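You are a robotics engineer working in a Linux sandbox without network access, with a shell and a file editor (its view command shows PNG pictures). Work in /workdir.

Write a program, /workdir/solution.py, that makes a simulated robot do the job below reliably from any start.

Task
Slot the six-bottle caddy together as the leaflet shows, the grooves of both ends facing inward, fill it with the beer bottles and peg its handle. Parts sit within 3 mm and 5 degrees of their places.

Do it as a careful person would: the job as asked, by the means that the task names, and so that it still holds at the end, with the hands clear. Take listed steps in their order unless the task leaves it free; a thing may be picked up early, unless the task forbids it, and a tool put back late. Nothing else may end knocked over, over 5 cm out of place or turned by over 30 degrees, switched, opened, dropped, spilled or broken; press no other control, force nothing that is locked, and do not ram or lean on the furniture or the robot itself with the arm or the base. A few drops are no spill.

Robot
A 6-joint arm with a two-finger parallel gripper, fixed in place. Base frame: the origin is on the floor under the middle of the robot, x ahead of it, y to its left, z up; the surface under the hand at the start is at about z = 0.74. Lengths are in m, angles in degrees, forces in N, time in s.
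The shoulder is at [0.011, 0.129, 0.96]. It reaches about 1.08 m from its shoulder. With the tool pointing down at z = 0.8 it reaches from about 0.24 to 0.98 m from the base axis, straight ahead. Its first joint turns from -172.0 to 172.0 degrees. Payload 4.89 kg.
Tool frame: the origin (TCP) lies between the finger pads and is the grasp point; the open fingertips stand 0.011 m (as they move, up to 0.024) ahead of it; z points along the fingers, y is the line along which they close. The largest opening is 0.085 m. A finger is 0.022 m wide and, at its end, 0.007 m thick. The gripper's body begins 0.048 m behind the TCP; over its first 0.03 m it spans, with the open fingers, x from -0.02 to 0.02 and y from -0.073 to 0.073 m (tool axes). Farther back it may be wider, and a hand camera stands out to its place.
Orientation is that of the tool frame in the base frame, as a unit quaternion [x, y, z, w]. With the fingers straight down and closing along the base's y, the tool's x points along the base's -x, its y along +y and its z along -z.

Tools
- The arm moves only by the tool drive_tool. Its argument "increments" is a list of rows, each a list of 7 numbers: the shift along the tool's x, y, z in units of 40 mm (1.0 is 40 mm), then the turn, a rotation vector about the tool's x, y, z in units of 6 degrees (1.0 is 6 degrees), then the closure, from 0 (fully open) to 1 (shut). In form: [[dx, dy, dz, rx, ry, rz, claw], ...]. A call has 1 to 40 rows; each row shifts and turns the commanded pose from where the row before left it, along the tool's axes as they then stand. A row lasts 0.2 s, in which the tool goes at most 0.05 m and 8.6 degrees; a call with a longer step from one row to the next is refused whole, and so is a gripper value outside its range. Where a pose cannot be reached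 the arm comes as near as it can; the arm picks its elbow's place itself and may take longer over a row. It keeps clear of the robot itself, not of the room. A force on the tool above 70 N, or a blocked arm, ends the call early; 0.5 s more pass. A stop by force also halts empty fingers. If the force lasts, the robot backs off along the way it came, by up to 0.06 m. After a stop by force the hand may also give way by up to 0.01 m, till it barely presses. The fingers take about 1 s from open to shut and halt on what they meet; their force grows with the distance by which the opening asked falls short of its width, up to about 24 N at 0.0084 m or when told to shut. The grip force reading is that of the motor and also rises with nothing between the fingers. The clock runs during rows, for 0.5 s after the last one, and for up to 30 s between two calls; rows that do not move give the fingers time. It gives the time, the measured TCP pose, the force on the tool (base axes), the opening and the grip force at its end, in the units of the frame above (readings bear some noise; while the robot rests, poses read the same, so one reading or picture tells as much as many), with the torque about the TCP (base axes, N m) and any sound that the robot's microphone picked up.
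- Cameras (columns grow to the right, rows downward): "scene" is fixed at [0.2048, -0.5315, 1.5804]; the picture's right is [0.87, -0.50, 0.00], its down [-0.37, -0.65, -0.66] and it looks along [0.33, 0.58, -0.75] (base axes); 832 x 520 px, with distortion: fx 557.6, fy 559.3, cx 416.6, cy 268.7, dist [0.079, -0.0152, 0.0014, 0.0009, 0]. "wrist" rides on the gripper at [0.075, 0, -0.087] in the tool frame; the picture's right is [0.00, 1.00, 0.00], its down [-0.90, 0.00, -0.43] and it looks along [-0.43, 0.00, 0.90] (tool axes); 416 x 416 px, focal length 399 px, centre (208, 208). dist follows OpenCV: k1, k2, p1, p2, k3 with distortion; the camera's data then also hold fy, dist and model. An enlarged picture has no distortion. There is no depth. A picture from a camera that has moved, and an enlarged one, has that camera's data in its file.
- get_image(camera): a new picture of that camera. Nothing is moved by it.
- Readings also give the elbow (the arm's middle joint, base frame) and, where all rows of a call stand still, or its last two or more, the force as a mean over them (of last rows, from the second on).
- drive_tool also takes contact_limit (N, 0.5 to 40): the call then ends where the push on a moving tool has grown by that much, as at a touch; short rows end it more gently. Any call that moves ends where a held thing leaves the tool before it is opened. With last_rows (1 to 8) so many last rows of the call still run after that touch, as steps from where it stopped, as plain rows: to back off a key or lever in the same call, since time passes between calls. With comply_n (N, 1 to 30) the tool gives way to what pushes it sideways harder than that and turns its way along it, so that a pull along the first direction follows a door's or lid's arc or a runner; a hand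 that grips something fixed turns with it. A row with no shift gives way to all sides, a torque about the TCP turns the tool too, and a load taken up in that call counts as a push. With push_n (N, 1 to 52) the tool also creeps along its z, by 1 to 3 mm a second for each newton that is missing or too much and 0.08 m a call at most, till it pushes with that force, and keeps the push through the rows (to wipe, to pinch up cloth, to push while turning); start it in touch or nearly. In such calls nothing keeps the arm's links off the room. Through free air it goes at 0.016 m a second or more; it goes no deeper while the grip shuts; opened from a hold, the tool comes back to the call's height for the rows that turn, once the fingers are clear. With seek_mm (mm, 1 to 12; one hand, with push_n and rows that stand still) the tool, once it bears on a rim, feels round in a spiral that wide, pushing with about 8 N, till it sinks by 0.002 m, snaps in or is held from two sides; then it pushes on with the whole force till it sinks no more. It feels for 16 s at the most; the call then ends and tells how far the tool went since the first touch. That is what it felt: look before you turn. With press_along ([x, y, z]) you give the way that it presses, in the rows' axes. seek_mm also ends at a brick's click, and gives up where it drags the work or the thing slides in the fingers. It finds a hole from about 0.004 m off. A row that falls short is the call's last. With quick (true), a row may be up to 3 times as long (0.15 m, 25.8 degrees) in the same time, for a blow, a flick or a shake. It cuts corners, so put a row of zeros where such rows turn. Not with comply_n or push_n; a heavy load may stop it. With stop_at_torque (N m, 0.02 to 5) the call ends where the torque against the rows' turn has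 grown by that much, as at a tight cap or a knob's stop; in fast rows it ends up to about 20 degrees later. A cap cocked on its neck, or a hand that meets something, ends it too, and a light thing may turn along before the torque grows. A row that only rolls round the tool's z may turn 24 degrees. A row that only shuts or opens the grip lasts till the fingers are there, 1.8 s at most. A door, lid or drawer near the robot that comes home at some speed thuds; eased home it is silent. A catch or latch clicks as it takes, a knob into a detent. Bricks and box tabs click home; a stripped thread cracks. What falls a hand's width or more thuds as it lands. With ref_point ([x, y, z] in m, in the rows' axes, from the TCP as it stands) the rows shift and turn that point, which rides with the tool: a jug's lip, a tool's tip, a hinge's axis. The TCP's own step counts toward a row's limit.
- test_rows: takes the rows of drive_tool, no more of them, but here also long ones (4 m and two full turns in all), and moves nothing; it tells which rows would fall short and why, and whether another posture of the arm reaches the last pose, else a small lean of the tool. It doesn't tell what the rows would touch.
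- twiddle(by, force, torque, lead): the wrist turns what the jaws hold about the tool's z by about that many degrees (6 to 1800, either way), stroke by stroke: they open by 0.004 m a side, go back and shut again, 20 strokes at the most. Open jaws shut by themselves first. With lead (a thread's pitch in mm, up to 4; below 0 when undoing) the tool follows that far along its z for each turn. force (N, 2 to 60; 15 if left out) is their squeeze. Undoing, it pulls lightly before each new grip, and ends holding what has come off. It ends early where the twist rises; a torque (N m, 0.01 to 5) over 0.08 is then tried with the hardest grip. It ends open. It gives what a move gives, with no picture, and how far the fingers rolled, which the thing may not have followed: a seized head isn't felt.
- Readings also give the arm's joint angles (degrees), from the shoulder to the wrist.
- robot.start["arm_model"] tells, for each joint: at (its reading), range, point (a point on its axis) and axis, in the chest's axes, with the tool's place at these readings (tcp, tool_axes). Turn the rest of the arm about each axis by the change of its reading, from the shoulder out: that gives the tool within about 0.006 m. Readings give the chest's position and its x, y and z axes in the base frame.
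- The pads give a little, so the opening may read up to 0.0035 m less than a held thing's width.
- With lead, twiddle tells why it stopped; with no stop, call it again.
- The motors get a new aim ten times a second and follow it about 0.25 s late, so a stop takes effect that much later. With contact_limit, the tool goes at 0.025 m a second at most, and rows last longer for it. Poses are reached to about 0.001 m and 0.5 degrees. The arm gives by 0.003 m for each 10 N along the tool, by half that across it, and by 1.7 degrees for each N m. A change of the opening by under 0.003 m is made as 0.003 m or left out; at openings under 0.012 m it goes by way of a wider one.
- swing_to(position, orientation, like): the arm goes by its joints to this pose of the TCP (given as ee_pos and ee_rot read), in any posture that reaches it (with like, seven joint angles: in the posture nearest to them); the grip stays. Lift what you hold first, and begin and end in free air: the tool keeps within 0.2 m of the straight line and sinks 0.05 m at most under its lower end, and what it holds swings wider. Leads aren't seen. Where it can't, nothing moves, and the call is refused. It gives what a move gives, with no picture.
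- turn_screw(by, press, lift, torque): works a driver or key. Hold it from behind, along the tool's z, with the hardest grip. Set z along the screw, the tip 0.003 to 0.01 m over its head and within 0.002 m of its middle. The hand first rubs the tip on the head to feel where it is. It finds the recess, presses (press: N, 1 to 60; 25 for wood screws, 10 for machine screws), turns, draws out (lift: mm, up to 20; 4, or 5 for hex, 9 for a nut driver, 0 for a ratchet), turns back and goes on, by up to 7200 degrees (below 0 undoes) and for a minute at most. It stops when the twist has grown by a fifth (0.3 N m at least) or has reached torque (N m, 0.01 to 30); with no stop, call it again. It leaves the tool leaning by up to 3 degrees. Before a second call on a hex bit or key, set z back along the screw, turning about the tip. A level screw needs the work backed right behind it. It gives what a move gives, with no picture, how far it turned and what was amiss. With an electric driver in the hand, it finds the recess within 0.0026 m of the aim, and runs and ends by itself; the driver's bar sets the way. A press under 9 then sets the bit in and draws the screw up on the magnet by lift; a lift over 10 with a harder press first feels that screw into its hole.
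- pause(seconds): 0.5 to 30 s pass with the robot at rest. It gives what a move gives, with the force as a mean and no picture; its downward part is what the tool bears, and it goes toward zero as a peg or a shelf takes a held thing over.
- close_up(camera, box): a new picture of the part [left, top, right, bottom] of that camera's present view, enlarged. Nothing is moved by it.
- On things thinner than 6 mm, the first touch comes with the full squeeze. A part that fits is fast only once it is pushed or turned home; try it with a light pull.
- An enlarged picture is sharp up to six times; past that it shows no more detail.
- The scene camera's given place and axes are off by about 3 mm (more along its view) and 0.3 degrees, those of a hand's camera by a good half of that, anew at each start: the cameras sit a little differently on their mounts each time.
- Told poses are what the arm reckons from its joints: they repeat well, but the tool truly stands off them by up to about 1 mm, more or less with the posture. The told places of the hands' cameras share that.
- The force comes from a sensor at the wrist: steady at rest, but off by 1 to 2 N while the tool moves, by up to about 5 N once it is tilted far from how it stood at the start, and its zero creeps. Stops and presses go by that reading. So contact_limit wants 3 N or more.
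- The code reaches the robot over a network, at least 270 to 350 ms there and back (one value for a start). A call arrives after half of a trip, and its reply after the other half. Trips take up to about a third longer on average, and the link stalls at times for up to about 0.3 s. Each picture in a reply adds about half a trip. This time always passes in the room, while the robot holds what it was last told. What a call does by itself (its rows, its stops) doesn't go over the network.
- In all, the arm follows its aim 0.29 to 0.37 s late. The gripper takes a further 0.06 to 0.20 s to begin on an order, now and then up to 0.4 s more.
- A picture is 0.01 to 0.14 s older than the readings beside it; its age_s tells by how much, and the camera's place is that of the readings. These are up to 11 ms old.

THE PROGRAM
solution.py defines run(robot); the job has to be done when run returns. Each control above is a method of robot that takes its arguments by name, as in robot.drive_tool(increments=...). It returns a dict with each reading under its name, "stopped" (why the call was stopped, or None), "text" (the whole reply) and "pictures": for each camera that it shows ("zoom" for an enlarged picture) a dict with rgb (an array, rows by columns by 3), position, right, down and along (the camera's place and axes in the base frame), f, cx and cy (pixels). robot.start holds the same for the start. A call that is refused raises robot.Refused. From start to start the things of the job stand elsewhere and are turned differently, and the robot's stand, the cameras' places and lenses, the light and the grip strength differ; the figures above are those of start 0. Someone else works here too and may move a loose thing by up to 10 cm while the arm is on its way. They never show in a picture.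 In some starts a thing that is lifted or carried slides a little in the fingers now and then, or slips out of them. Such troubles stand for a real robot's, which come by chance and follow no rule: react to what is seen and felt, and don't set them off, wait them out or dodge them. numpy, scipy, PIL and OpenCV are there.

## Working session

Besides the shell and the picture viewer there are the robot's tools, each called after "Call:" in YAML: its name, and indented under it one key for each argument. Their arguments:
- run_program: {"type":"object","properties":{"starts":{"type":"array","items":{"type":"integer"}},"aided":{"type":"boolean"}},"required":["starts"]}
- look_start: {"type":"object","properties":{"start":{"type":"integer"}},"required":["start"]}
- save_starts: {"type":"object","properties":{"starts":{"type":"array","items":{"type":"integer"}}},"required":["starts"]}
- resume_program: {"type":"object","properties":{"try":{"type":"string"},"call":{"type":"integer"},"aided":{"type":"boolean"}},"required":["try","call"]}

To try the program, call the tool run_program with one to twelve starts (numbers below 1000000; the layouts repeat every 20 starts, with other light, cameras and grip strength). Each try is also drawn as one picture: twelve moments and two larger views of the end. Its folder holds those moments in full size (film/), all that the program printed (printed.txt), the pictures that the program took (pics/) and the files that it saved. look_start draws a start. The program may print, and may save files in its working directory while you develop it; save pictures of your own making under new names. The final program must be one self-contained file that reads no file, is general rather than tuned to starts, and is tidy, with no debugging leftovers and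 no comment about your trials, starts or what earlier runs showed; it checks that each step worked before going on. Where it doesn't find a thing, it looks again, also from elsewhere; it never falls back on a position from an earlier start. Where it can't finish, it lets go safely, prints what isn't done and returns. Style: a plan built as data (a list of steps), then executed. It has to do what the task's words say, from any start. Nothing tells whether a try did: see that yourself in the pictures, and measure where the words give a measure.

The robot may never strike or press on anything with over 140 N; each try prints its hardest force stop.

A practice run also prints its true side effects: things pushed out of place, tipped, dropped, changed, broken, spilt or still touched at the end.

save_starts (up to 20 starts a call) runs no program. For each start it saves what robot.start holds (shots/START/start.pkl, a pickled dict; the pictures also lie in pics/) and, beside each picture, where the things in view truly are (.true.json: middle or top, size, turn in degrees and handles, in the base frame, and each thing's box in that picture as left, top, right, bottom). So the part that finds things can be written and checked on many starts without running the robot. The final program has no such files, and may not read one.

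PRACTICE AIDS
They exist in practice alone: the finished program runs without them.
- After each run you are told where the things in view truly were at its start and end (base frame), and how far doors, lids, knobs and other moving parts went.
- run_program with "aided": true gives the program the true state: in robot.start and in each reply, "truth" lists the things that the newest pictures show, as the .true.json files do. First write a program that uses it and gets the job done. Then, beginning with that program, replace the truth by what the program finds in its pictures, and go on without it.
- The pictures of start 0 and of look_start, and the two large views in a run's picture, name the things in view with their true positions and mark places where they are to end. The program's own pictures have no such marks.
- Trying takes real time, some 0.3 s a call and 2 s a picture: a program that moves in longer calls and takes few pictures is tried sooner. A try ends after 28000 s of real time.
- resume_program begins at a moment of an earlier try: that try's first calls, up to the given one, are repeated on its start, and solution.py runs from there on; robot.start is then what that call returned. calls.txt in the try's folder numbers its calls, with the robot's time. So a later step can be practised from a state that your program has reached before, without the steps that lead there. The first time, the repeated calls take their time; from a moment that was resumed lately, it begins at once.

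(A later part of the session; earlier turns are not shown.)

```bash
cd /workdir; cat src/d_*.py src/e_*.py src/f_*.py
```

```text
# ---------------------------------------------------------------- the arm

DOWN = np.diag([-1.0, 1.0, -1.0, 1.0])
MOUNT = np.array([[0, -0.9027, -0.4303, 75.0], [1, 0, 0, 0], [0, -0.4303, 0.9027, -87.4], [0, 0, 0, 1]])
BASE = np.array([60.0, 0.0, 960.0])
UPPER_ARM, FOREARM, WRIST_SIDE, WRIST_STEP, HAND_LENGTH = 425.0, 392.0, 134.0, 99.8, 242.0
LINK_RADIUS, FULL_OPENING, SENSOR_BACK = 55.0, 85.0, 142.0


def tool_pose(position, yaw=0.0, lean=0.0):
    """Fingers down, closing along the yawed y, the camera at -x; a lean above zero points them away from it."""
    return pose(*position, yaw) @ DOWN @ motion([0, 0, 0, 0, -lean, 0])


def wrist_axes(position, pointing):
    """The wrist's place from the base, the axis of the shoulder and that of the middle wrist joint."""
    wrist = position - HAND_LENGTH * pointing - BASE
    swing = np.arctan2(wrist[1], wrist[0]) - np.arcsin(min(1.0, WRIST_SIDE / np.hypot(*wrist[:2])))
    across = np.array([-np.sin(swing), np.cos(swing), 0])
    return wrist, across, unit(np.cross(pointing, across))


def roll(T):
    """The last joint's angle."""
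    middle = wrist_axes(T[:3, 3], T[:3, 2])[2]
    return np.degrees(np.arctan2(middle @ T[:3, 1], -middle @ T[:3, 0]))


def rolled(position, pointing, angle):
    """The tool pose with the last joint at that angle."""
    T, x = pose(*position), -wrist_axes(position, pointing)[2]
    T[:3, :3] = np.column_stack([x, np.cross(pointing, x), pointing])
    return T @ pose(yaw=angle)


def skeleton(T):
    """The corners of the arm from the shoulder to the hand; None where the pose is out of easy reach."""
    wrist, across, middle = wrist_axes(T[:3, 3], T[:3, 2])
    tip, ahead = wrist - WRIST_STEP * middle, np.cross(across, UP)
    span = np.hypot(tip @ ahead, tip[2])
    if not 230 < span < 806 or tip @ ahead < 90 or abs(roll(T)) > 168 or abs(across @ T[:3, 2]) > 0.9:
        return None
    rise = np.arctan2(tip[2], tip @ ahead) + np.arccos((UPPER_ARM ** 2 + span ** 2 - FOREARM ** 2) / (2 * UPPER_ARM * span))
    elbow, side = UPPER_ARM * (np.cos(rise) * ahead + np.sin(rise) * UP), WRIST_SIDE * across
    return BASE + np.array([side, elbow + side, elbow, tip - side, tip, wrist, wrist + 60 * T[:3, 2]])


def robot_bodies(T, opening):
    """The whole robot as it hides things from a camera that stands apart."""
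    links, corners = Shape(), skeleton(T)
    if corners is not None:
        ball = unit(np.array([way for way in product((-1, 0, 1), repeat=3) if any(way)]))
        for a, b, radius in zip(corners, corners[1:], (60, 60, 48, 48, 46, 44)):
            hull = ConvexHull(np.concatenate([a + radius * ball, b + radius * ball]))
            links.solids.append(np.unique(hull.equations.round(6), axis=0))
    return [(fingers(round(opening), 2.0), T), (PALM, T), (links, np.eye(4))]


def between(A, B, step=40.0, turn=7.0):
    """Evenly spaced poses after A up to B."""
    change = vector(inverse(A) @ B)
    count = max(1, int(np.ceil(max(np.linalg.norm(change[:3]) / step, np.linalg.norm(change[3:]) / turn))))
    return [A @ motion(change * k / count) for k in range(1, count + 1)]


def arc(A, B):
    """Poses after A up to B that swing round the base and keep the last joint within its range."""
    def state(T):
        out = T[:3, 3] - BASE
        return np.r_[np.hypot(*out[:2]), np.arctan2(out[1], out[0]), out[2], roll(T), T[:3, 2]]

    a, b = state(A), state(B)
    count = int(np.linalg.norm((b - a) / [30, 30 / a[0], 30, 6, 0.1, 0.1, 0.1])) + 1
    states = (a + (b - a) * k / count for k in range(1, count))
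    return [rolled(BASE + [s[0] * np.cos(s[1]), s[0] * np.sin(s[1]), s[2]], unit(s[4:]), s[3]) for s in states] + [B]


class Arm:
    """Moves the tool and takes pictures; poses are in the frame in which the hand camera is placed."""

    def __init__(self, robot):
        self.robot, self.reply = robot, {}
        self.pose, self.offset = np.eye(4), np.zeros(3)
        self.hand_fix, self.scene_fix = np.eye(4), np.eye(4)
        self.asked = FULL_OPENING
        self.scene = robot.start["pictures"]["scene"]
        self.note(robot.start)
        self.hand_view(robot.start["pictures"]["wrist"], 1.0)

    def note(self, reply):
        self.pose = self.pose.copy()
        if list(reply["ee_rot"]) != list(self.reply.get("ee_rot", ())):
            self.pose[:3, :3] = Rotation.from_quat(reply["ee_rot"]).as_matrix()
        self.pose[:3, 3] = np.array(reply["ee_pos"]) * 1000 + self.offset
        self.force = np.array(reply["contact_force"])
        self.torque = reply["wrist_torque"] + np.cross(self.pose[:3, 2] * SENSOR_BACK / 1000, self.force)
        self.width, self.reply = reply["width"] * 1000, reply

    def drive(self, path, **options):
        """Runs the tool through the poses of path, one row each; tells why it stopped early, if it did."""
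        claw = float(np.clip(1 - self.asked / FULL_OPENING, 0, 1))
        for k in range(0, len(path), 38):
            poses = [self.pose, *between(self.pose, path[k], 45, 8.2), *path[k + 1:k + 38]]
            rows = [[*map(float, vector(inverse(a) @ b) / [40, 40, 40, 6, 6, 6]), claw] for a, b in zip(poses, poses[1:])]
            self.note(self.robot.drive_tool(increments=rows, **options))
            if self.reply["stopped"]:
                break
        return self.reply["stopped"]

    def move(self, target, step=10.0, **options):
        return self.drive(between(self.pose, target, step, step / 4), **options)

    def shift(self, offset, step=10.0, **options):
        return self.move(shifted(self.pose, offset), step, **options)

    def pads(self):
        """The level frame between the pads, about whose y a held part can turn."""
        return levelled(along(self.pose, z=14))

    def grip(self, opening):
        self.asked = opening
        self.drive([self.pose])

    def hand_view(self, picture, gain=0.2):
        view = View(picture)
        view.camera, view.tool = view.told @ self.hand_fix, view.told @ inverse(MOUNT)
        view.blockers = [(fingers(round(self.width), 2.0), view.tool)]
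        self.offset += gain * (view.tool[:3, 3] - np.array(self.reply["ee_pos"]) * 1000 - self.offset)
        self.pose = view.tool
        return view

    def zoom(self, camera, pixels, size, least):
        """An enlarged picture of the box round the pixels, in a picture of that size."""
        low, high = pixels.min(0), pixels.max(0)
        sides = np.clip((high - low) * 1.1, least, size).astype(int)
        corner = np.clip((low + high - sides) / 2, 0, size - sides).astype(int)
        return self.robot.close_up(camera=camera, box=[*map(int, corner), *map(int, corner + sides)])["pictures"]["zoom"]

    def look(self, points=None, least=110):
        """A picture from the hand camera, enlarged round the points if there are any."""
        if points is None:
            return self.hand_view(self.robot.get_image(camera="wrist")["pictures"]["wrist"])
        local = apply(inverse(self.pose @ MOUNT @ self.hand_fix), points)
        pixels = np.clip(208 + 399.2 * local[:, :2] / np.maximum(local[:, 2:], 1), 0, 416)
        return self.hand_view(self.zoom("wrist", pixels, np.array([416, 416]), least))

    def look_from_afar(self, points):
        """An enlarged picture of the points from the scene camera."""
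        whole = View(self.scene)
        whole.camera = self.scene_fix @ whole.told
        view = View(self.zoom("scene", whole.project(points), whole.size, 80))
        view.camera, view.blockers = self.scene_fix @ view.told, robot_bodies(self.pose, self.width)
        view.subject = points
        return view


# ---------------------------------------------------------------- routes

CRUISE_Z = 1010.0


@dataclass(eq=False)
class Thing:
    shape: Shape
    pose: np.ndarray
    kind: object = None
    home: tuple = None       # its tray and its place there
    base: object = None      # the tray or the caddy's floor that it now sits on
    seat: np.ndarray = None  # its place on the floor, once it is built in
    misses: tuple = ()       # poses at which the fingers shut on nothing


class Room:
    """What stands where, and ways for the hand through it; a load is a thing with its pose in the tool frame."""

    def __init__(self):
        self.things = [Thing(TABLE, pose(z=TABLE_Z))]

    def add(self, *fields):
        self.things.append(Thing(*fields))
        return self.things[-1]

    def bodies(self, *but):
        return [(thing.shape, thing.pose) for thing in self.things if thing not in but]

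    def gap(self, points, *but):
        """How far the points stay from everything; below zero within something."""
        return min((apply(inverse(T), points) @ planes[:, :3].T + planes[:, 3]).max(1).min()
                   for shape, T in self.bodies(*but) for planes in shape.solids)

    def gaps(self, poses, opening, load=None, but=(), most=40.0):
        """For each tool pose, how far robot and load stay from everything; below zero in touch or out of reach."""
        skin = np.concatenate([PALM.skin, fingers(round(opening)).skin]
                              + ([apply(load[1], load[0].shape.skin)] if load else []))
        bodies = [(shape, inverse(T), apply(T, shape.skin))
                  for shape, T in self.bodies(*but, *(load or ())[:1])]
        lows, highs = (np.array([pick(points, axis=0) for _, _, points in bodies]) for pick in (np.min, np.max))
        result = np.full(len(poses), most)
        for k, T in enumerate(poses):
            corners = skeleton(T)
            if corners is None:
                result[k] = -1000
                continue
            links = spaced(np.stack([corners[2:-1], corners[3:]], 1), 30.0)[0]
            for points, radius in ((apply(T, skin), 0), (links, LINK_RADIUS)):
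                reach = most + radius
                for b in np.flatnonzero(np.all((lows < points.max(0) + reach) & (highs > points.min(0) - reach), 1)):
                    near = points[np.all((points > lows[b] - reach) & (points < highs[b] + reach), 1)]
                    local = apply(bodies[b][1], near).T
                    for planes in bodies[b][0].solids if len(near) else ():
                        result[k] = min(result[k], (planes[:, :3] @ local + planes[:, 3:]).max(0).min() - radius)
        return result

    def route(self, start, goal, opening, load=None):
        """Rows from start to goal, high above the table where the reach allows, and slower close to things."""
        ends = self.gaps([start, goal], opening, load)
        if ends[1] < 0:
            return None
        for stops in self.detours(start, goal, load):
            path = [start]
            for stop in stops + [goal]:
                path += arc(path[-1], stop) if travel(PALM, path[-1], stop) > 0.01 else []
            if any(skeleton(T) is None for T in path[1:]):
                continue
            gaps = self.gaps(path, opening, load)
            aside = np.array([[np.hypot(*(T - end)[:2, 3]) + abs(roll(T) - roll(end)) for end in (start, goal)]
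                              for T in path])
            if np.all(gaps >= np.minimum(15, (np.minimum(ends - 1, 1.5) + 0.3 * aside).min(1))):
                steps = np.clip(np.minimum(gaps[:-1], gaps[1:]), 8, 40)
                return [T for a, b, step in zip(path, path[1:], steps) for T in between(a, b, step, step / 5)] + [goal]
        return None

    def detours(self, start, goal, load):
        """Lists of stops between start and goal, the plainest first."""
        if travel(PALM, start, goal) < 100:
            yield []
        skin = np.concatenate([fingers(0).skin] + ([apply(load[1], load[0].shape.skin)] if load else []))
        hang = max(T[2, 3] - apply(T, skin)[:, 2].min() for T in (start, goal))
        lowest = max(start[2, 3], goal[2, 3])
        heights = [*np.arange(CRUISE_Z + hang, lowest, -30), lowest]
        for height, inward in product(heights, (0, 100, 200)):
            up, down = (raised(T, height) for T in (start, goal))
            yield [up, drawn_in(up, height, inward), drawn_in(down, height, inward), down]


def raised(T, height):
    """T lifted toward that height as far as the arm reaches."""
    for z in np.arange(height, T[2, 3], -10):
        if skeleton(lifted := shifted(T, UP * (z - T[2, 3]))) is not None:
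            return lifted
    return T


def drawn_in(T, height, least):
    """T at that height, drawn toward the base by least or as much more as the arm needs."""
    inward = unit((BASE - T[:3, 3]) * [1, 1, 0])
    for way in range(least, 400, 10):
        moved = rolled(T[:3, 3] + inward * way + UP * (height - T[2, 3]), T[:3, 2], roll(T))
        if skeleton(moved) is not None:
            return moved
    return T


# ---------------------------------------------------------------- the parts

UPRIGHT, LYING, ON_FACE = np.eye(4), motion([0, 0, 0, 0, 90, 0]), motion([0, 0, 0, 90, 0, 0])
OVER_EDGE = motion([0, 0, 0, 65, 0, 0]), motion([0, 0, 0, 115, 0, 0])  # a board between a tray's rim and the table
ROUND, LEANS = tuple(range(0, 360, 30)), (0, -15, 15, -28, 28)


@dataclass(eq=False)
class Kind:
    """How one kind of part is handled."""
    name: str
    shape: Shape
    widths: tuple            # between pads that close along its x, y or z
    margin: float            # by which the fingers are wider as they come and go
    grips: list              # tool poses in the part's frame, the best first
    tips: np.ndarray         # its leading corners
    turns: tuple = (0, 180)  # turns about z that leave the part the same
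    lift: float = 16         # takes it clear of its tray
    push: float = 5          # seats it, in N
    slack: float = 10        # by which it may seem short of its seat and yet be past every edge
    fallen: tuple = (UPRIGHT,)
    heavy: bool = False      # it would swing in the fingers if it were lifted lying
    side_holds: list = ()    # grips for shifting it where it lies awkwardly

    def width(self, grip):
        return self.widths[np.abs(grip[:3, 1]).argmax()]

    def opening(self, grip):
        return self.width(grip) + (self.margin if abs(grip[2, 1]) < 0.7 else 8)

    def turned(self, T):
        return [T @ pose(yaw=turn) for turn in self.turns]

    def is_round(self):
        return self.turns is ROUND

    def rests(self):
        """The poses, with its middle over the origin, in which a stray part can rest and still be taken."""
        step = 15 if self.shape is PEG else 5
        poses = [pose(yaw=a) @ T for T in self.fallen for a in range(0, 360 // len(self.turns) if T is UPRIGHT else 360, step)]
        skins = (apply(T, self.shape.skin) for T in poses)
        return [shifted(T, -np.r_[skin.mean(0)[:2], skin[:, 2].min()]) for T, skin in zip(poses, skins)]

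    def way_out(self, T):
        """The poses that take the part clear from T; a heavy one that lies is first stood on its foot."""
        poses, lying = [T], T[2, 2] < 0.9
        if lying and self.heavy:
            foot = pose(*apply(T, self.tips).mean(0)[:2], apply(T, self.shape.skin)[:, 2].min())
            turn = unit(np.cross(T[:3, 2], UP)) * np.degrees(np.arccos(T[2, 2]))
            poses = [about_frame(foot, [0, 0, 0, *turn * share]) @ T for share in np.linspace(0, 1, 24)]
        return poses[1:] + between(poses[-1], shifted(poses[-1], (UP if lying else T[:3, 2]) * self.lift), 4)


def grips(x, depth, leans, yaws=(0,), beyond=0):
    """Tool poses with the fingertips that deep below the part's origin, or so far beyond."""
    return [along(tool_pose([x, 0, -depth], yaw, lean), z=beyond - fingertip(10)) for lean in leans for yaw in yaws]


def corner_grips(x, z, width, yaws=(0,)):
    """Tool poses that take a lying part there with the pads' lowest corners; they lean the other way once it is upright."""
    return [pose(yaw=yaw) @ along(tool_pose([x, 0, z], 0, lean), x=11, z=-fingertip(width))
            for lean in (45, 55, 35, 65) for yaw in yaws]


def corners(xs, ys, z):
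    return np.array(list(product(xs, ys, [z])), float)


def board(name, shape, thickness, height, margin, grips, half, tilts=(), **handling):
    """A kind of board; where it lies on a face it can be held by its long edges."""
    holds = [inverse(ON_FACE) @ tool_pose([x, height / 2, z + fingertip(height)], yaw)
             for z in (1.5 - thickness / 2, 0) for x in (0, -20, 20) for yaw in (0, 180)]
    return Kind(name, shape, (0, thickness, height), margin, grips, corners(about(half), [0], -height),
                fallen=(ON_FACE, UPRIGHT, *tilts), side_holds=holds, **handling)


ENDS = Kind("end", END, (12, 50, 0), 22,
            grips(0, 42 - END_TOP, (*LEANS, -40, 40), (90, -90)) + corner_grips(4.5, HOLE_Z, 50, (0, 180)),
            corners([0], about(45), -TENON), (0,), 26, 10, 7.5, (LYING, inverse(LYING)), heavy=True)
MAPLE, RED = (board(name, SLAT, 6, 28, 16, grips(-28, 15, LEANS[:4]) + grips(-28, 10, (0,)), 100)
              for name in ("maple slat", "red slat"))
LONG = board("long divider", LONG_DIVIDER, 9, 66, 12, grips(15, 24, (0,)) + grips(15, 11, (0,)), 93, OVER_EDGE,
             push=8, slack=4)
SHORT = board("short divider", SHORT_DIVIDER, 9, 60, 9, grips(20, 12, (-25,)) + grips(-20, 12, (25,)), 40, OVER_EDGE)
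BOTTLES = Kind("bottle", BOTTLE, (26.5, 26.5, 0), 21.5, grips(0, 22, LEANS) + grips(0, 5, (45, -45, 60, -60), beyond=12),
               corners([0], [0], -166), ROUND, 14, 8, fallen=(UPRIGHT, LYING), heavy=True)
HANDLES = Kind("handle", HANDLE, (0, 14.6, 0), 11.4, grips(-22, 15, (25, 12, 0)) + grips(-22, 15, (0, -15), (180,)),
               corners([HANDLE_HALF], [0], -HANDLE_HEIGHT / 2), lift=20)
PEGS = Kind("peg", PEG, (13, 13, 0), 15, grips(0, 10, (0,)) + corner_grips(5, -7, 10),
            corners([0], [0], -43.5), ROUND, 26, 12, 7.5, (UPRIGHT, LYING),
            side_holds=[along(tool_pose([5, 0, -22], 0, lean), x=-11, z=-fingertip(10)) @ pose(yaw=turn)
                        for lean in (92, 105, 120) for turn in (0, 180)])
SECOND_HOLDS = grips(HANDLE_HALF - 65, 15, (0, -15, 15), (180,)) + grips(HANDLE_HALF - 65, 15, (15, 0))

# What each tray holds, in the frame of the middle of its top.
BOARD_TRAY = ([(MAPLE, pose(41, y, SLAT_RISE)) for y in range(-102, 69, 34)]
              + [(LONG, pose(-138, 0, 57, 90)), (SHORT, pose(-94, -73, 51, 90)), (SHORT, pose(-94, 73, 51, 90)),
                 (ENDS, pose(59, 118, 0, -90))])
BOTTLE_TRAY = ([(BOTTLES, pose(x, y, 160)) for y in (18, -58) for x in (-101, -1, 99)]
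               + [(PEGS, pose(x, 78, 28)) for x in (-51, 49)]
               + [(HANDLES, pose(-1, 121, 29)), (ENDS, pose(59, -126, 0, 90))])


def assembly(members):
    """One shape out of (shape, pose) pairs."""
    whole = Shape()
    for shape, T in members:
        whole.add(shape, T)
    return whole
```

```bash
cd /workdir; cat src/g1_*.py
```

```text
# ---------------------------------------------------------------- moving and seeing

class Trouble(Exception):
    """A step did not work out."""

    def __init__(self, text, thing=None):
        super().__init__(text)
        self.thing = thing


class Missing(Trouble):
    """A thing is not where it was last known to be."""


class Lost(Trouble):
    """A part can't be found or taken, whatever is tried."""


class Awkward(Trouble):
    """No grip on a part, as it lies, takes it to its place."""


# How far a fit may move a thing: three shifts and three turns.
AT_REST, ASKEW = (1.5, 1.5, 0.3, 0.1, 0.1, 0.5), (3, 3, 2, 3, 3, 3)
IN_HAND, SLID = (0.7, 0.8, 0.4, 0.2, 0.6, 0.2), (1.5, 0.8, 3, 0.2, 2, 0.2)
LEANING = (0.3, 0.3, 0.1, 0.1, 0.7, 0.2)
GROUP, SCENE = (1.5, 1.5, 0.7, 0.08, 0.08, 1), (1.5, 1.5, 1.5, 0.12, 0.12, 0.12)
SIDES = ((0, 0), (60, 0), (-60, 0), (0, -25), (120, 0), (-120, 0), (45, 20), (-45, 20), (0, 25))
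NOTHING = 0.0, None


def vantage(target, distance, yaw, lean=0.0):
    """The tool pose that has the target a little above the middle of the hand camera's picture."""
    T = tool_pose([0, 0, 0], yaw, lean)
    camera = T @ MOUNT
    return shifted(T, target - unit(camera[:3, 2] - 0.15 * camera[:3, 1]) * distance - camera[:3, 3])


class Site:
    """The arm, what it holds and what it knows of the table."""

    def __init__(self, robot):
        self.arm, self.room = Arm(robot), Room()
        self.floor, self.trays, self.rise = None, [], 0.0
        self.load, self.gripped, self.backdrop = None, None, None
        self.surveys, self.ends_lean = 0, False

    def members(self, base):
        return [thing for thing in self.room.things if thing.base is base]

    def built(self, *kinds):
        return [thing for thing in self.members(self.floor) if thing.kind in kinds or not kinds]

    def spare(self, kind):
        return [thing for thing in self.room.things if thing.kind is kind and thing.base is not self.floor]

    def group(self, base, *but):
        """The floor or a tray with the parts that are firm on it, as one shape, and everything else."""
        wobbly = (BOTTLES,) if base is self.floor else (ENDS, PEGS)
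        firm = [base] + [thing for thing in self.members(base) if thing not in but and thing.kind not in wobbly]
        shape = assembly((thing.shape, inverse(base.pose) @ thing.pose) for thing in firm)
        return shape, self.room.bodies(*but, *firm)

    def move_group(self, base, T):
        change = T @ inverse(base.pose)
        for thing in (base, *self.members(base)):
            thing.pose = change @ thing.pose

    def level(self, base):
        return (FLOOR_Z if base is self.floor else TRAY_Z) + self.rise

    def check(self, stopped):
        """Passes on why a move stopped, unless the part has gone from the fingers."""
        if self.load:
            part, hold = self.load
            part.pose = self.arm.pose @ hold
            if self.arm.width < part.kind.width(inverse(hold)) / 2:
                self.load, self.backdrop = None, None
                raise Missing(f"the {part.kind.name} slipped out of the fingers", part)
        return stopped

    def go(self, goal):
        path = self.room.route(self.arm.pose, goal, self.arm.width, self.load)
        if path is None:
            raise Trouble("no clear way for the hand")
        if self.check(self.arm.drive(path)):
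            raise Trouble("the hand met something on its way")

    def shift(self, offset, step=10.0, **options):
        return self.check(self.arm.shift(offset, step, **options))

    def tour(self, goals, clearance=20):
        """Takes the hand to each of those poses that it can get to."""
        for T in goals:
            if self.room.gaps([T], self.arm.width, self.load)[0] > clearance and \
                    self.room.route(self.arm.pose, T, self.arm.width, self.load):
                self.go(T)
                yield T

    def visit(self, target, distance, sides):
        return self.tour(vantage(target, distance, *side) for side in sides)

    def park(self):
        """Takes the hand up and out of the scene camera's way."""
        self.go(tool_pose([380, -np.sign(self.arm.scene["position"][1]) * 250, 1150]))

    def survey(self):
        """Finds the floor and both trays with what they hold; each new survey looks from elsewhere."""
        arm, self.room, self.trays = self.arm, Room(), []
        x, aside = 430 + 45 * (self.surveys % 4), 70 * (-1) ** self.surveys * (self.surveys > 0)
        self.surveys += 1
        stops = sorted((-280, 90, 460), reverse=bool(arm.pose[1, 3] > 90))
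        views = [arm.look() for _ in self.tour(tool_pose([x, y + aside, 1190]) for y in stops)]

        def find(shape, z, turn, what):
            fit = spot(views, shape, [pose(z=z, yaw=a) for a in range(0, turn, 4)], (400, 950), (-550, 700), 5)[0]
            if fit.support() < 0.3:
                raise Trouble(f"{what} was not found")
            return fit.pose

        floor = find(FLOOR, FLOOR_Z, 180, "the caddy's floor")
        self.floor = self.room.add(FLOOR, floor @ pose(yaw=0 if floor[:3, 0] @ (floor[:3, 3] - BASE) > 0 else 180))
        self.room.add(LEAFLET, pose(*floor[:2, 3], TABLE_Z))
        for contents in (BOARD_TRAY, BOTTLE_TRAY):
            whole = assembly([(TRAY, np.eye(4)), *((kind.shape, seat) for kind, seat in contents)])
            tray = self.room.add(TRAY, find(whole, TRAY_Z, 360, "a tray"))
            for kind, seat in contents:
                self.room.add(kind.shape, tray.pose @ seat, kind, (tray, seat), tray)
            self.trays.append(tray)
        self.calibrate()
        views = [self.find_group(tray) for tray in self.trays]
        if None in views:
            raise Trouble("a tray has moved")
        self.tell_slats(views[0])

    def tell_slats(self, view):
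        """Two slats are clearly redder than the others."""
        def redness(slat):
            points = apply(slat.pose, corners(np.linspace(-80, 80, 9), [0], 0))
            red, green, blue = np.median(view.sample(view.project(points)[None])[0], axis=0)
            return red / (green + blue)

        slats = sorted(self.spare(MAPLE), key=redness)
        if redness(slats[-2]) < redness(slats[-3]) + 0.08:
            raise Trouble("the red slats were not found")
        slats[-1].kind = slats[-2].kind = RED

    def calibrate(self):
        """Finds how both cameras truly sit, from the floor seen from several sides."""
        arm, floor = self.arm, self.floor.pose
        others = self.room.bodies(self.floor)
        sides = ((340, 0, -25), (430, 60, 18), (450, 100, 0), (220, 100, 0), (220, 0, 0), (220, -100, 0),
                 (450, -100, 0), (430, -60, 18))
        views = [arm.look(apply(floor, FLOOR.skin)) for _ in self.tour(vantage(floor[:3, 3], *side) for side in sides)]

        def seen_by(view):
            return lambda v: view.camera @ inverse(view.told @ motion(v[6:])) @ floor @ motion(v[:6])

        fit = adjust([(view, FLOOR, seen_by(view)) for view in views], others,
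                     (5, 5, 0.3, 0.05, 0.05, 3, 2, 2, 2, 0.25, 0.25, 0.25), (11, *WIDE))
        if len(views) < 3 or min(map(fit.support, range(len(views)))) < 0.4:
            raise Trouble("the caddy's floor has moved")
        arm.hand_fix, floor = motion(fit.values[6:]), floor @ motion(fit.values[:6])
        self.floor.pose, self.rise = floor, floor[2, 3] - FLOOR_Z
        self.park()
        arm.scene_fix = np.eye(4)
        view = arm.look_from_afar(apply(floor, FLOOR.skin * 1.2))
        guess, = search([view], FLOOR, [shifted(floor, -floor[:3, 3] * [1, 1, 0])], about(25, floor[0, 3]),
                        about(25, floor[1, 3]), 2, 1)
        fit = fit_pose([view], FLOOR, guess, (3, 3, 3, 0.2, 0.2, 0.3), others)
        if fit.support() < 0.3:
            raise Trouble("the caddy's floor has moved")
        arm.scene_fix = floor @ inverse(fit.pose)

    def views(self, *things):
        """A picture from the hand and one from afar that shows those things, framed like the backdrop if there is one."""
        near = self.arm.look()
        self.check(None)
        points = np.concatenate([apply(thing.pose, thing.shape.skin) for thing in things])
        return near, self.arm.look_from_afar(self.backdrop.subject if self.backdrop else points)

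    def sight(self, base, *loose, broadside=False):
        """Measures a group, the loose (thing, sigmas) and the held part against each other with both cameras.

        Tells for each loose thing how well it was seen.
        """
        loose = list(loose) + ([(self.load[0], IN_HAND)] if self.load else [])
        ends = [thing for thing in self.members(base) if thing.kind is ENDS]
        views = self.views(base, *ends, *(thing for thing, _ in loose))
        ends = ends if base is self.floor and self.ends_lean else []
        for end in ends:
            upright = base.pose @ end.seat
            found = likeliest(views, END, upright, (1, 1, 1, 0, 3, 0), (1, 1, 1, 0, 1, 0), self.room.bodies(end)).pose
            end.pose = upright @ motion(vector(inverse(upright) @ found) * [0, 0, 0, 0, 1, 0])
        loose = [(end, LEANING) for end in ends] + loose
        supports = self.match(base, loose, *views)
        if self.backdrop and self.new_hold(*views, broadside):
            supports = self.match(base, loose, *views)
        if ends and np.mean(supports[:len(ends)]) < 0.6:
            raise Missing("the caddy is not where it was", base)
        return supports[len(ends):]

    def match(self, base, loose, near, far):
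        """The fit behind sight; it also sets the far view's camera right."""
        things = [thing for thing, _ in loose]
        shape, others = self.group(base, *things)
        origin = pose(*base.pose[:2, 3], self.level(base), heading(base.pose))

        def group(v):
            return origin @ motion(v[6:12])

        def placer(k, thing):
            if self.load and thing is self.load[0]:
                pads, held = self.arm.pads(), self.arm.pose @ self.gripped
                return lambda v: about_frame(pads, v[k:k + 6]) @ held
            rest = inverse(base.pose) @ thing.pose
            return lambda v: group(v) @ about_frame(levelled(rest), v[k:k + 6]) @ rest

        def from_afar(place):
            return lambda v: about_frame(origin, v[:6]) @ place(v)

        shapes = [shape] + [thing.shape for thing in things]
        places = [group] + [placer(12 + 6 * k, thing) for k, thing in enumerate(things)]
        fars = [far] * len(things) + [far.since(self.backdrop)]
        sightings = [sighting for shape, place, view in zip(shapes, places, fars)
                     for sighting in ((near, shape, place), (view, shape, from_afar(place)))]
        sigmas = np.concatenate([SCENE, GROUP, *(s for _, s in loose)])
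        fit = adjust(sightings, others, sigmas, NEAR)
        if min(fit.support(0), fit.support(1)) < 0.75:
            wider = adjust(sightings, others, sigmas, (12, *WIDE))
            if (wider.agreed - fit.agreed)[:2].sum() > 0.15 * fit.shown[:2].sum() + 8:
                fit = wider
        if base is self.floor and fit.support(0) + fit.support(1) < 1.1:
            raise Missing("the caddy is not where it was", base)
        poses = [place(fit.values) for place in places]
        if fit.support(slice(2)) > 0.4:
            self.move_group(base, poses[0])
        for thing, T in zip(things, poses[1:]):
            thing.pose = T
        if self.load:
            self.load = things[-1], inverse(self.arm.pose) @ poses[-1]
        far.camera = inverse(about_frame(origin, fit.values[:6])) @ far.camera
        return [fit.support(slice(2 * k, 2 * k + 2)) for k in range(1, len(shapes))]

    def new_hold(self, near, far, broadside):
        """Looks for a hold that fits the views better, as after a slide in the fingers; tells whether it took one."""
        part, pads = self.load[0], self.arm.pads()
        views, others = (near, far.since(self.backdrop)), self.room.bodies(part)
        now = fit_pose(views, part.shape, part.pose, IN_HAND, others, NEAR[-1:], pads)

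        def gain(fit):
            """How many more edge points agree than it takes to be sure; the far view tells most."""
            needed = min(8 + 0.08 * now.shown[1], 3 * travel(part.shape, fit.pose, now.pose) - 7 if broadside else np.inf)
            near_gain, far_gain = (fit.agreed - fit.shown - now.agreed + now.shown)[0], fit.agreed[1] - now.agreed[1]
            return far_gain + near_gain - max(needed, 0) if fit.support(1) > 0.5 and (broadside or far_gain > 10) else -1

        spans = (60 if broadside and not part.kind.is_round() else 4, 0, 20, 0, 20, 0)
        best = max(scour(views, part.shape, part.pose, spans, SLID, others, pads), key=gain)
        if gain(best) > 0 or broadside:
            self.gripped = inverse(self.arm.pose) @ (best if gain(best) > 0 else now).pose
        return gain(best) > 0

    def find_group(self, base):
        """Looks for the caddy or a tray round its last place, from one side after another; gives the view that shows it."""
        shape, others = self.group(base)
        stances = [pose(z=self.level(base), yaw=heading(base.pose) + turn) for turn in range(-44, 45, 4)]
        for _ in self.visit(base.pose[:3, 3], 520, SIDES):
            views = [self.arm.look(), self.arm.look_from_afar(apply(base.pose, circle(300, 50, 8)))]
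            fit = spot(views, shape, stances, *(about(140, v) for v in base.pose[:2, 3]), 4, others)[0]
            if fit.support() > 0.5:
                self.move_group(base, fit.pose)
                return views[0]
        return None

    def find_part(self, part):
        """Whether a part is found again; the more places show nothing better, the less it takes to be sure."""
        best = NOTHING
        for count, (share, T) in enumerate(self.findings(part)):
            doubt = 0.2 * sum(travel(part.shape, T, missed) < 30 for missed in part.misses) if share else 0
            best = max(best, (share - doubt, T), key=first)
            if best[0] > max(0.75 - 0.07 * count, 0.55):
                part.pose, part.base = best[1], None
                return True
        return False

    def findings(self, part):
        """What is seen of a part where it was last and in its tray, then round these places, and then farther off."""
        (tray, seat), last, kind = part.home, part.pose, part.kind
        part.pose = tray.pose @ seat
        self.find_group(tray)
        places = [last] * (part.base is not tray) + [tray.pose @ seat]
        for T in (T for T in places if self.room.gap(apply(T, part.shape.skin), part) < 20):
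            if kind.is_round() or T[2, 2] < 0.9:
                yield self.examine(part, [T], ((4, 4, 4, 8, 8, 4), ASKEW))
                continue
            foot = along(T, z=kind.tips[0, 2])
            leaning = [about_frame(foot, [0, 0, 6, lean, 0, 0]) @ T for lean in (-48, -32, -16, 16, 32, 48)]
            guesses = [along(T, x, 0, 8) for x in (0, -25, 25, -50, 50)] + leaning * (kind is LONG)
            yield self.examine(part, guesses, ((14, 5, 10, 8, 10, 2), ASKEW))
        ring = circle(200, 0, 8) + (tray.pose if part.base is tray else last)[:3, 3]
        spots = [T[:3, 3] for T in places] + sorted(ring, key=lambda place: np.linalg.norm(place - last[:3, 3]))
        ranges = [((4, 4, 0, 0, 0, 8), FLAT)] + [((4, 4, 8, 8, 8, 4), ASKEW)] * (kind is not PEGS)
        for sides, (x, y, _) in product((SIDES, SIDES[5::-1]), spots):
            for _ in islice(self.visit(np.array([x, y, TABLE_Z]), 400 if kind is PEGS else 500, sides), 1):
                for T in self.strays(part, x, y):
                    reversed_ = about_frame(pose(*apply(T, part.shape.skin).mean(0)), [0, 0, 0, 0, 0, 180]) @ T
                    yield self.examine(part, [T, reversed_][:1 + (T[2, 2] < 0.5)], *ranges)
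            yield NOTHING

    def strays(self, part, x, y):
        """The likeliest poses of a part that may lie round that place; pegs are told by their colour."""
        near, others = self.arm.look(), self.room.bodies(part, *self.trays)
        levels = [TABLE_Z, TRAY_Z] + [TRAY_Z + SLAT_RISE] * (part.kind is ENDS)
        stances = [shifted(T, UP * (z + self.rise)) for T in part.kind.rests() for z in levels]

        def possible(T):
            points = apply(T, part.shape.skin)
            middle = points.mean(0, keepdims=True)
            in_caddy = np.all(np.abs(apply(inverse(self.floor.pose), middle)[0, :2]) < (123, 85))
            unseen = part.kind is PEGS and hidden(middle, near.camera[:3, 3], [*others, *near.blockers], 0)[0]
            rests = self.room.gap(points, part) < 4.5 and self.room.gap((points + middle) / 2, part) > 0
            return rests and not in_caddy and not unseen

        if part.kind is PEGS:
            return spot_reddish(near, PEG, stances, possible)
        views = near, self.arm.look_from_afar(circle(260, TRAY_Z, 8) + [x, y, 0])
        fits = spot(views, part.shape, stances, about(150, x), about(150, y), 3, others, 10, possible)
        found = sorted(((evidence(views, part.shape, fit.pose, others), fit.pose) for fit in fits), key=first, reverse=True)
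        log('  strays', [v.n for v in views], *[(vector(T)[:3].round(), float(round(e, 2))) for e, T in found[:4]])
        return apart(part.shape, [T for share, T in found if share > 0.47], 10, 2)

    def examine(self, part, guesses, *ranges):
        """How plainly the part shows from close by, from several sides, at the best pose round the guesses; and that pose.

        A range holds spans and sigmas; a later one counts only if the earlier ones show too little.
        """
        points, best = np.concatenate([apply(T, part.shape.skin) for T in guesses]), NOTHING
        away, middle = 240 + np.ptp(part.shape.skin, axis=0).max() * 0.6, points.mean(0)
        stops = islice(self.visit(middle, away, SIDES[1:]), 2 if part.kind is PEGS else 3)
        views = [self.arm.look(middle + 1.1 * (points - middle), 160) for _ in stops]
        others = self.room.bodies(part, *self.trays)
        for spans, sigmas in ranges:
            if len(views) > 1 and best[0] < 0.75:
                fit = max((likeliest(views, part.shape, T, spans, sigmas, others) for T in guesses), key=Fit.merit)
                share = evidence(views, part.shape, fit.pose, others)
                if part.kind is PEGS:
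                    share = fit.support() > 0.55 and all(overlap(v, reddish(v, away), PEG, fit.pose) > 0.45 for v in views)
                log('  confirm', [v.n for v in views], vector(fit.pose), fit.agreed / (fit.shown + 3), '%.2f' % evidence(views, part.shape, fit.pose, others))
                belied = np.any(fit.agreed < 0.5 * fit.shown - 3)
                if not belied and apply(fit.pose, part.shape.skin)[:, 2].min() > TABLE_Z + self.rise - 4:
                    best = max(best, (share, fit.pose), key=first)
        return best
```

```bash
cd /workdir; sed -n 1,330p src/g2_*.py
```

```text
# ---------------------------------------------------------------- fitting a part

DOWNWARD, FORWARD = np.array([0.0, 0.0, -1.0]), np.array([1.0, 0.0, 0.0])
STANDOFF, LEAD_IN, HOVER, FREE = 45.0, 17.0, 5.0, np.inf
AFLOAT = pose(z=1.1)  # lifts the handle from the bottom of the holes to their middle


class Guesses:
    """Where an opening may truly be, as shifts and turns of the seat, narrowed down by tries that missed."""

    def __init__(self, tips, way, play):
        rng = np.random.default_rng(0)
        scatter = rng.normal(size=(600, 4)) * rng.choice([0.45, 0.9], size=(600, 1))
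        scatter[0] = 0
        scale = np.where(np.isfinite(play), np.clip(np.array(play) / 0.55, 1, 3), 0)
        self.tips, self.play = tips, play
        self.offsets = np.column_stack([scatter[:, :3] * scale, scatter[:, 3:] * 0.2 * way])
        self.places = np.array([apply(motion(v), tips) for v in self.offsets])
        self.weights = np.ones(len(scatter))

    def fits(self, place, tips=slice(None)):
        return np.all(np.abs(self.places - place)[:, tips] < self.play, axis=(1, 2))

    def best(self):
        if np.all(self.weights == 1):
            return np.eye(4)
        return motion(self.offsets[np.argmax([self.weights @ self.fits(place) for place in self.places])])

    def missed(self, T, blamed):
        place = apply(T, self.tips)
        self.weights = self.weights * np.where(self.fits(place), 0.2, np.where(self.fits(place, blamed), 0.4, 0.99))


class Fitting:
    """Brings the held part along a straight way to its seat on a base; left is how far it still has to go."""

    def __init__(self, site, base, seat, way, start=None):
        self.site, self.arm, self.base, self.seat, self.way = site, site.arm, base, seat, way
        self.part, self.felt = site.load[0], np.eye(4)
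        self.start = self.left() if start is None else start

    def goal(self, left=0.0):
        return along(self.base.pose @ self.seat @ self.felt, *(-self.way * left))

    def direction(self):
        return self.goal()[:3, :3] @ self.way

    def miss(self, left=0.0):
        """Where each leading corner of the part is from its place, in the seat's axes."""
        tips = self.part.kind.tips
        return apply(inverse(self.goal(left)) @ self.arm.pose @ self.site.load[1], tips) - tips

    def left(self):
        return -self.miss().mean(0) @ self.way

    def sight(self):
        self.site.sight(self.site.floor, *([] if self.base is self.site.floor else [(self.base, AT_REST)]))

    def back_out(self, left):
        if self.left() < left - 1:
            self.site.shift(self.direction() * (self.left() - left), 3)

    def align(self, left, play):
        """Brings the part in line with its seat, that far short of it.

        The arm leaves out small steps and lands a little off its aim, anew each time. So each
        correction goes by way of a larger step, and later ones only nudge the aim.
        """
        arm, tips, shifts, turns = self.arm, self.part.kind.tips, 0, 0
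        for attempt in range(12):
            allowed = np.clip(0.35 * np.array(play), 0.18, 1.0) * (1.3 + 0.1 * attempt)
            miss, place = self.miss(left), arm.pose @ self.site.load[1]
            tilt = vector(inverse(self.goal()) @ place)[3:]
            twisted = np.abs(tilt).max() > 0.45 or np.any(np.abs(miss - miss.mean(0)) > 0.8 * allowed)
            if not twisted and np.all(np.abs(miss) <= allowed):
                return
            turns += twisted
            change = -np.r_[miss.mean(0) / (1 + shifts), tilt * twisted / np.clip(turns, 1, 3)]
            shifts = min(shifts + 1, 2) if np.linalg.norm(miss.mean(0)) < 2 else 0
            pivot = self.goal()
            pivot[:3, 3] = apply(place, tips).mean(0)
            detour = np.r_[1.3 * (self.way == 0) - 2 * self.way, self.way * twisted]
            tool, aside = (about_frame(pivot, change + extra) @ arm.pose for extra in (0, detour))
            self.site.check(arm.drive(between(arm.pose, aside, 4, 1.5) + [aside, tool, tool]))
            if twisted:
                arm.look(apply(place, tips))

    def feel(self, level, give):
        """Steps past an edge that is met that far from the seat; gives the corners that bear on it, if any."""
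        arm, direction = self.arm, self.direction()
        force, torque = arm.force, arm.torque
        marks = np.arange(level - 3, max(level - 10 - give, 0), -1.5 if give else -6)
        for step in -np.diff([self.left(), *marks]):
            self.site.shift(direction * step, 5)
            twist = (arm.torque - torque) @ arm.pose[:3, 1] * (len(self.part.kind.tips) > 1)
            if (force - arm.force) @ direction > 2.5 or abs(twist) > 0.1:
                levers = apply(self.part.pose, self.part.kind.tips) - arm.pose[:3, 3]
                blamed = np.flatnonzero(np.cross(direction, levers) @ arm.pose[:3, 1] * twist > 0)
                return list(blamed if len(blamed) else range(len(levers)))
        return []

    def slide_in(self, level):
        """Slides the part round on the edge that it bears on; tells whether it sank past it."""
        way = self.direction() @ self.arm.pose[:3, :3]
        self.site.check(self.arm.drive([self.arm.pose] * 2, push_n=8, seek_mm=3, press_along=[*map(float, way)]))
        log('  seek', self.left(), self.miss(), self.arm.reply['text'][:500])
        return self.left() < level / 3

    def thread(self, level, play, give=0, sliding=False):
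        """Gets the part past an edge that it meets that far from its seat and that leaves it this play.

        The edge may give way by so much; on a flat one the part can be slid about.
        """
        guesses = Guesses(self.part.kind.tips, self.way, play)
        if self.left() > level + LEAD_IN + 3:
            self.advance(level + HOVER, slack=12)
            if self.left() > level + HOVER + 2.5:
                lower = shifted(self.part.pose, self.direction() * (self.left() - level))
                self.site.gripped = inverse(self.arm.pose) @ lower
                self.site.shift(self.direction() * -HOVER, 3)
        for _ in range(9):
            self.sight()
            self.felt = guesses.best()
            self.align(level + HOVER, play)
            tried = inverse(self.base.pose @ self.seat) @ self.part.pose
            blamed = self.feel(level, give)
            if not blamed or sliding and self.slide_in(level):
                return
            guesses.missed(tried, blamed)
            self.back_out(level + HOVER)
        raise Trouble(f"the {self.part.kind.name} does not go in")

    def advance(self, left, past=0.0, limit=4.0, slack=3.0):
        """Moves the part straight on till it is that far from its seat, or up to past farther till it meets something.

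        After a touch it goes on as long as it gets farther with a light push; it may end short by the slack.
        """
        before, force = np.inf, self.arm.force
        while left + 2.5 < self.left() < before - 1.5 or past and before == np.inf:
            start, before, slow = self.arm.pose, self.left(), max(left, 3)
            marks = np.r_[np.linspace(before, slow, int(max(before - slow, 0) / 4) + 2)[1:],
                          np.arange(slow - 1.5, left - past - 0.1, -1.5)]
            path = [shifted(start, self.direction() * (before - mark)) for mark in marks if mark < before]
            self.site.check(self.arm.drive(path, contact_limit=limit))
            if (force - self.arm.force) @ self.direction() > limit:
                break
        if self.left() > left + slack:
            raise Trouble(f"the {self.part.kind.name} caught on its way")


def withdrawn(T, way, left):
    """The pose from which a part still has that far to go to T: straight down, or along its own way."""
    return shifted(T, -left * (way if way is DOWNWARD else T[:3, :3] @ way))


def centred(hold, planned):
    """The hold once the pads have centred the part and turned it parallel to them."""
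    change = vector(hold @ inverse(planned))
    return motion(change * [1, 0, 1, 0, 1, 0]) @ planned


class Job(Site):
    """The kinds of step that the plan is made of."""

    fitting = None

    def stances(self, part, poses, grip, way, lefts, clearance=0.8):
        """Those poses of a part at which the hand fits, and along the way that leads to them; the roomiest first."""
        kind, found = part.kind, []
        for T in poses:
            tools = [withdrawn(T, way, left) @ grip for left in np.linspace(*lefts, 6)]
            if skeleton(tools[0]) is not None:
                coming = [along(tools[0], z=-share * STANDOFF) for share in (0, 0.5, 1)]
                gap = min(self.room.gaps(coming, kind.opening(grip), but=[part], most=8).min(),
                          self.room.gaps(tools, kind.width(grip), but=[part], most=8).min())
                if gap > clearance:
                    found.append((abs(roll(tools[0])) / 60 - gap, T))
        return [T for _, T in sorted(found, key=first)]

    def choose(self, parts, grips, seats, way, lefts):
        """One of the parts, put in the pose to think of it in, and a grip for which every move is possible."""
        kind = parts[0].kind
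        for clearance, grip, part in product((0.8, -1), grips, parts):
            starts = self.stances(part, kind.turned(part.pose), grip, DOWNWARD, (0, kind.lift), clearance)[:2]
            ends = self.stances(part, seats, grip, way, lefts, clearance)[:2] if starts else ()
            for start, end in product(starts, ends):
                out = [T @ grip for T in kind.way_out(start)]
                if self.room.gaps(out, kind.width(grip), but=[part]).min() > clearance and self.room.route(
                        out[-1], withdrawn(end, way, lefts[1]) @ grip, kind.width(grip), (part, inverse(grip))):
                    part.pose = start
                    return part, grip
        raise Awkward(f"no way to bring the {kind.name} to its place", parts[0])

    def take(self, part, grip, sigmas=FLAT):
        """Looks at the part from close by and shuts the fingers on it."""
        arm, kind = self.arm, part.kind

        def look():
            fit = fit_pose([arm.look()], kind.shape, part.pose, sigmas, self.room.bodies(part, *self.trays))
            if fit.support() < 0.5:
                raise Missing(f"the {kind.name} is not where it was", part)
            part.pose = fit.pose

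        if abs(arm.width - kind.opening(grip)) > 3:
            arm.grip(kind.opening(grip))
        self.go(along(part.pose @ grip, z=-STANDOFF))
        if part.base in self.trays:
            self.sight(part.base)
        look()
        if arm.move(part.pose @ grip, 5, contact_limit=6) and arm.move(part.pose @ grip, 3, contact_limit=6):
            raise Missing(f"the fingers met something at the {kind.name}", part)
        look()
        arm.grip(0)
        if abs(arm.width - kind.width(grip)) > 3.5:
            part.misses += (part.pose,)
            raise Missing(f"the fingers missed the {kind.name}", part)
        self.gripped = centred(inverse(arm.pose) @ part.pose, inverse(grip))
        self.load = part, self.gripped

    def pick(self, part, grip):
        """Takes a part and draws it out of its tray."""
        self.take(part, grip)
        part.base = None
        tool = inverse(self.gripped)
        self.check(self.arm.drive([T @ tool for T in part.kind.way_out(self.arm.pose @ self.gripped)]))

    def let_go(self):
        (part, hold), self.load, self.fitting, self.backdrop = self.load, None, None, None
        self.arm.grip(part.kind.opening(inverse(hold)))
        self.arm.move(along(self.arm.pose, z=-STANDOFF), 8)

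    def show(self, hover):
        """Holds the part up over that tool pose, turned broadside to the scene camera, and measures the hold.

        A picture of that place without the part, the backdrop, later tells the part's edges from all others.
        """
        (part, hold), eye = self.load, np.array(self.arm.scene["position"]) * 1000
        caddy = np.concatenate([apply(thing.pose, thing.shape.skin) for thing in (self.floor, *self.built())])
        rise = max(caddy[:, 2].max() + 20 - apply(hover @ hold, part.shape.skin)[:, 2].min(), 10)
        tool = raised(hover, hover[2, 3] + rise)
        middle = pose(*apply(tool @ hold, part.shape.skin).mean(0))
        poses = {turn: about_frame(middle, [0, 0, 0, 0, 0, turn]) @ tool for turn in range(-80, 81, 20)}
        if not self.backdrop:
            sweep = [apply(T @ hold, part.shape.skin) for T in (hover, *poses.values())]
            self.backdrop = self.arm.look_from_afar(np.concatenate([caddy, *sweep]))

        def worth(turn):
            T = poses[turn]
            seen = 1 - hidden(apply(T @ hold, part.shape.skin), eye, robot_bodies(T, self.arm.width), 0).mean()
            facing = 1 if part.kind.is_round() else abs(T[:3, 1] @ unit((eye - middle[:3, 3]) * [1, 1, 0]))
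            return seen * min(facing, 0.75) - abs(turn) / 600

        if next(self.tour((poses[turn] for turn in sorted(poses, key=worth, reverse=True)), 5), None) is not None:
            self.sight(self.floor, broadside=True)

    def bring(self, kind, base, seats, way, lefts):
        """Takes a part, unless one is held, and brings it to where its way into one of the seats begins."""
        if not self.load:
            parts = sorted(self.spare(kind), key=lambda part: (part.base is not None, -np.linalg.norm(part.pose[:2, 3])))
            self.pick(*self.choose(parts, kind.grips, [base.pose @ seat for seat in seats], way, lefts))
        part, hold = self.load
        ends = self.stances(part, [base.pose @ seat for seat in seats], inverse(hold), way, lefts, -6)
        if not ends:
            raise Trouble(f"no room for the hand at the place of the {kind.name}")
        fitting = Fitting(self, base, inverse(base.pose) @ ends[0], way, lefts[1])
        self.show(fitting.goal(fitting.start) @ inverse(hold))
        self.go(fitting.goal(fitting.start) @ inverse(self.load[1]))
        self.fitting = fitting
        return fitting

    def lower(self, kind, base, seats, gates):
        """Lowers a part of that kind to one of the seats, past the gates: (distance from the seat, play) pairs."""
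        fitting = self.bring(kind, base, seats, DOWNWARD, (0, gates[0][0] + LEAD_IN))
        for gate in gates:
            fitting.thread(*gate)
        fitting.advance(0, 8, kind.push, kind.slack)
        part, seat = fitting.part, base.pose @ fitting.seat
        self.let_go()
        part.pose = seat @ pose(*np.clip((inverse(seat) @ part.pose)[:2, 3], -1, 1))
        part.base, part.seat = self.floor, inverse(self.floor.pose) @ seat
        self.make_sure(part)

    def make_sure(self, part):
        """Checks that a part that was let go sits in its place."""
        seen = self.sight(self.floor, (part, AT_REST))[0] > 0.4
        if not seen and (finding := self.examine(part, [part.pose], (AT_REST, AT_REST)))[0] > 0.5:
            seen, part.pose = True, finding[1]
        miss = vector(inverse(self.floor.pose @ part.seat) @ part.pose)
        log('  placed', miss, 'floor', vector(self.floor.pose))
        good = seen and np.linalg.norm(miss[:3]) < 3 and np.linalg.norm(miss[3:]) < 5
        part.base = self.floor if good else None
        if not good:
            text = f"the {part.kind.name} does not sit in its place"
            raise Trouble(text) if seen else Missing(text, part)

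    def place(self, kind, seat, gates):
        self.lower(kind, self.floor, kind.turned(seat), gates)

    def holes(self, T):
        """Where the holes of both ends are along a handle at T, the rear one first."""
        return np.sort([apply(inverse(T) @ end.pose, [0, 0, HOLE_Z])[0] for end in self.built(ENDS)])

    def start_handle(self, gate):
        """Pushes the handle through one end until it balances there; the end leans along with it."""
        seats = HANDLES.turned(pose(z=HOLE_Z + HANDLE_HEIGHT / 2) @ AFLOAT)
        fitting = self.bring(HANDLES, self.floor, seats, FORWARD, (END_X, gate[0] + LEAD_IN))
        fitting.thread(*gate)
        fitting.advance(END_X, limit=5)
        self.ends_lean = True
        for _ in range(4):
            fitting.sight()
            short = self.holes(fitting.part.pose)[0]
            if short < 1.5:
                break
            self.shift(fitting.direction() * short, 3, contact_limit=4)
        self.let_go()
        fitting.part.base, fitting.part.seat = self.floor, fitting.seat @ inverse(AFLOAT)

    def retake(self, handle):
        """Takes the handle between the ends; it may have tipped in its hole and moved with that end."""
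        seat = self.floor.pose @ handle.seat
        level = along(seat, x=(inverse(seat) @ handle.pose)[0, 3] - 4)
        for grip in SECOND_HOLDS:
            if self.stances(handle, [seat], grip, FORWARD, (0, END_X)) and self.stances(handle, [level], grip, DOWNWARD, (0, 0)):
                self.go(along(level @ grip, z=-STANDOFF))
                self.sight(self.floor)
                handle.pose = likeliest(self.views(self.floor, handle), HANDLE, level, (16, 1, 0, 0, 9, 1),
                                        (2, 0.7, 0.2, 0.5, 1, 1), self.room.bodies(handle),
                                        along(seat, -END_X, 0, -HANDLE_HEIGHT / 2)).pose
                self.sight(self.floor, (handle, (1, 0.5, 0.15, 0.5, 1, 1)))
```

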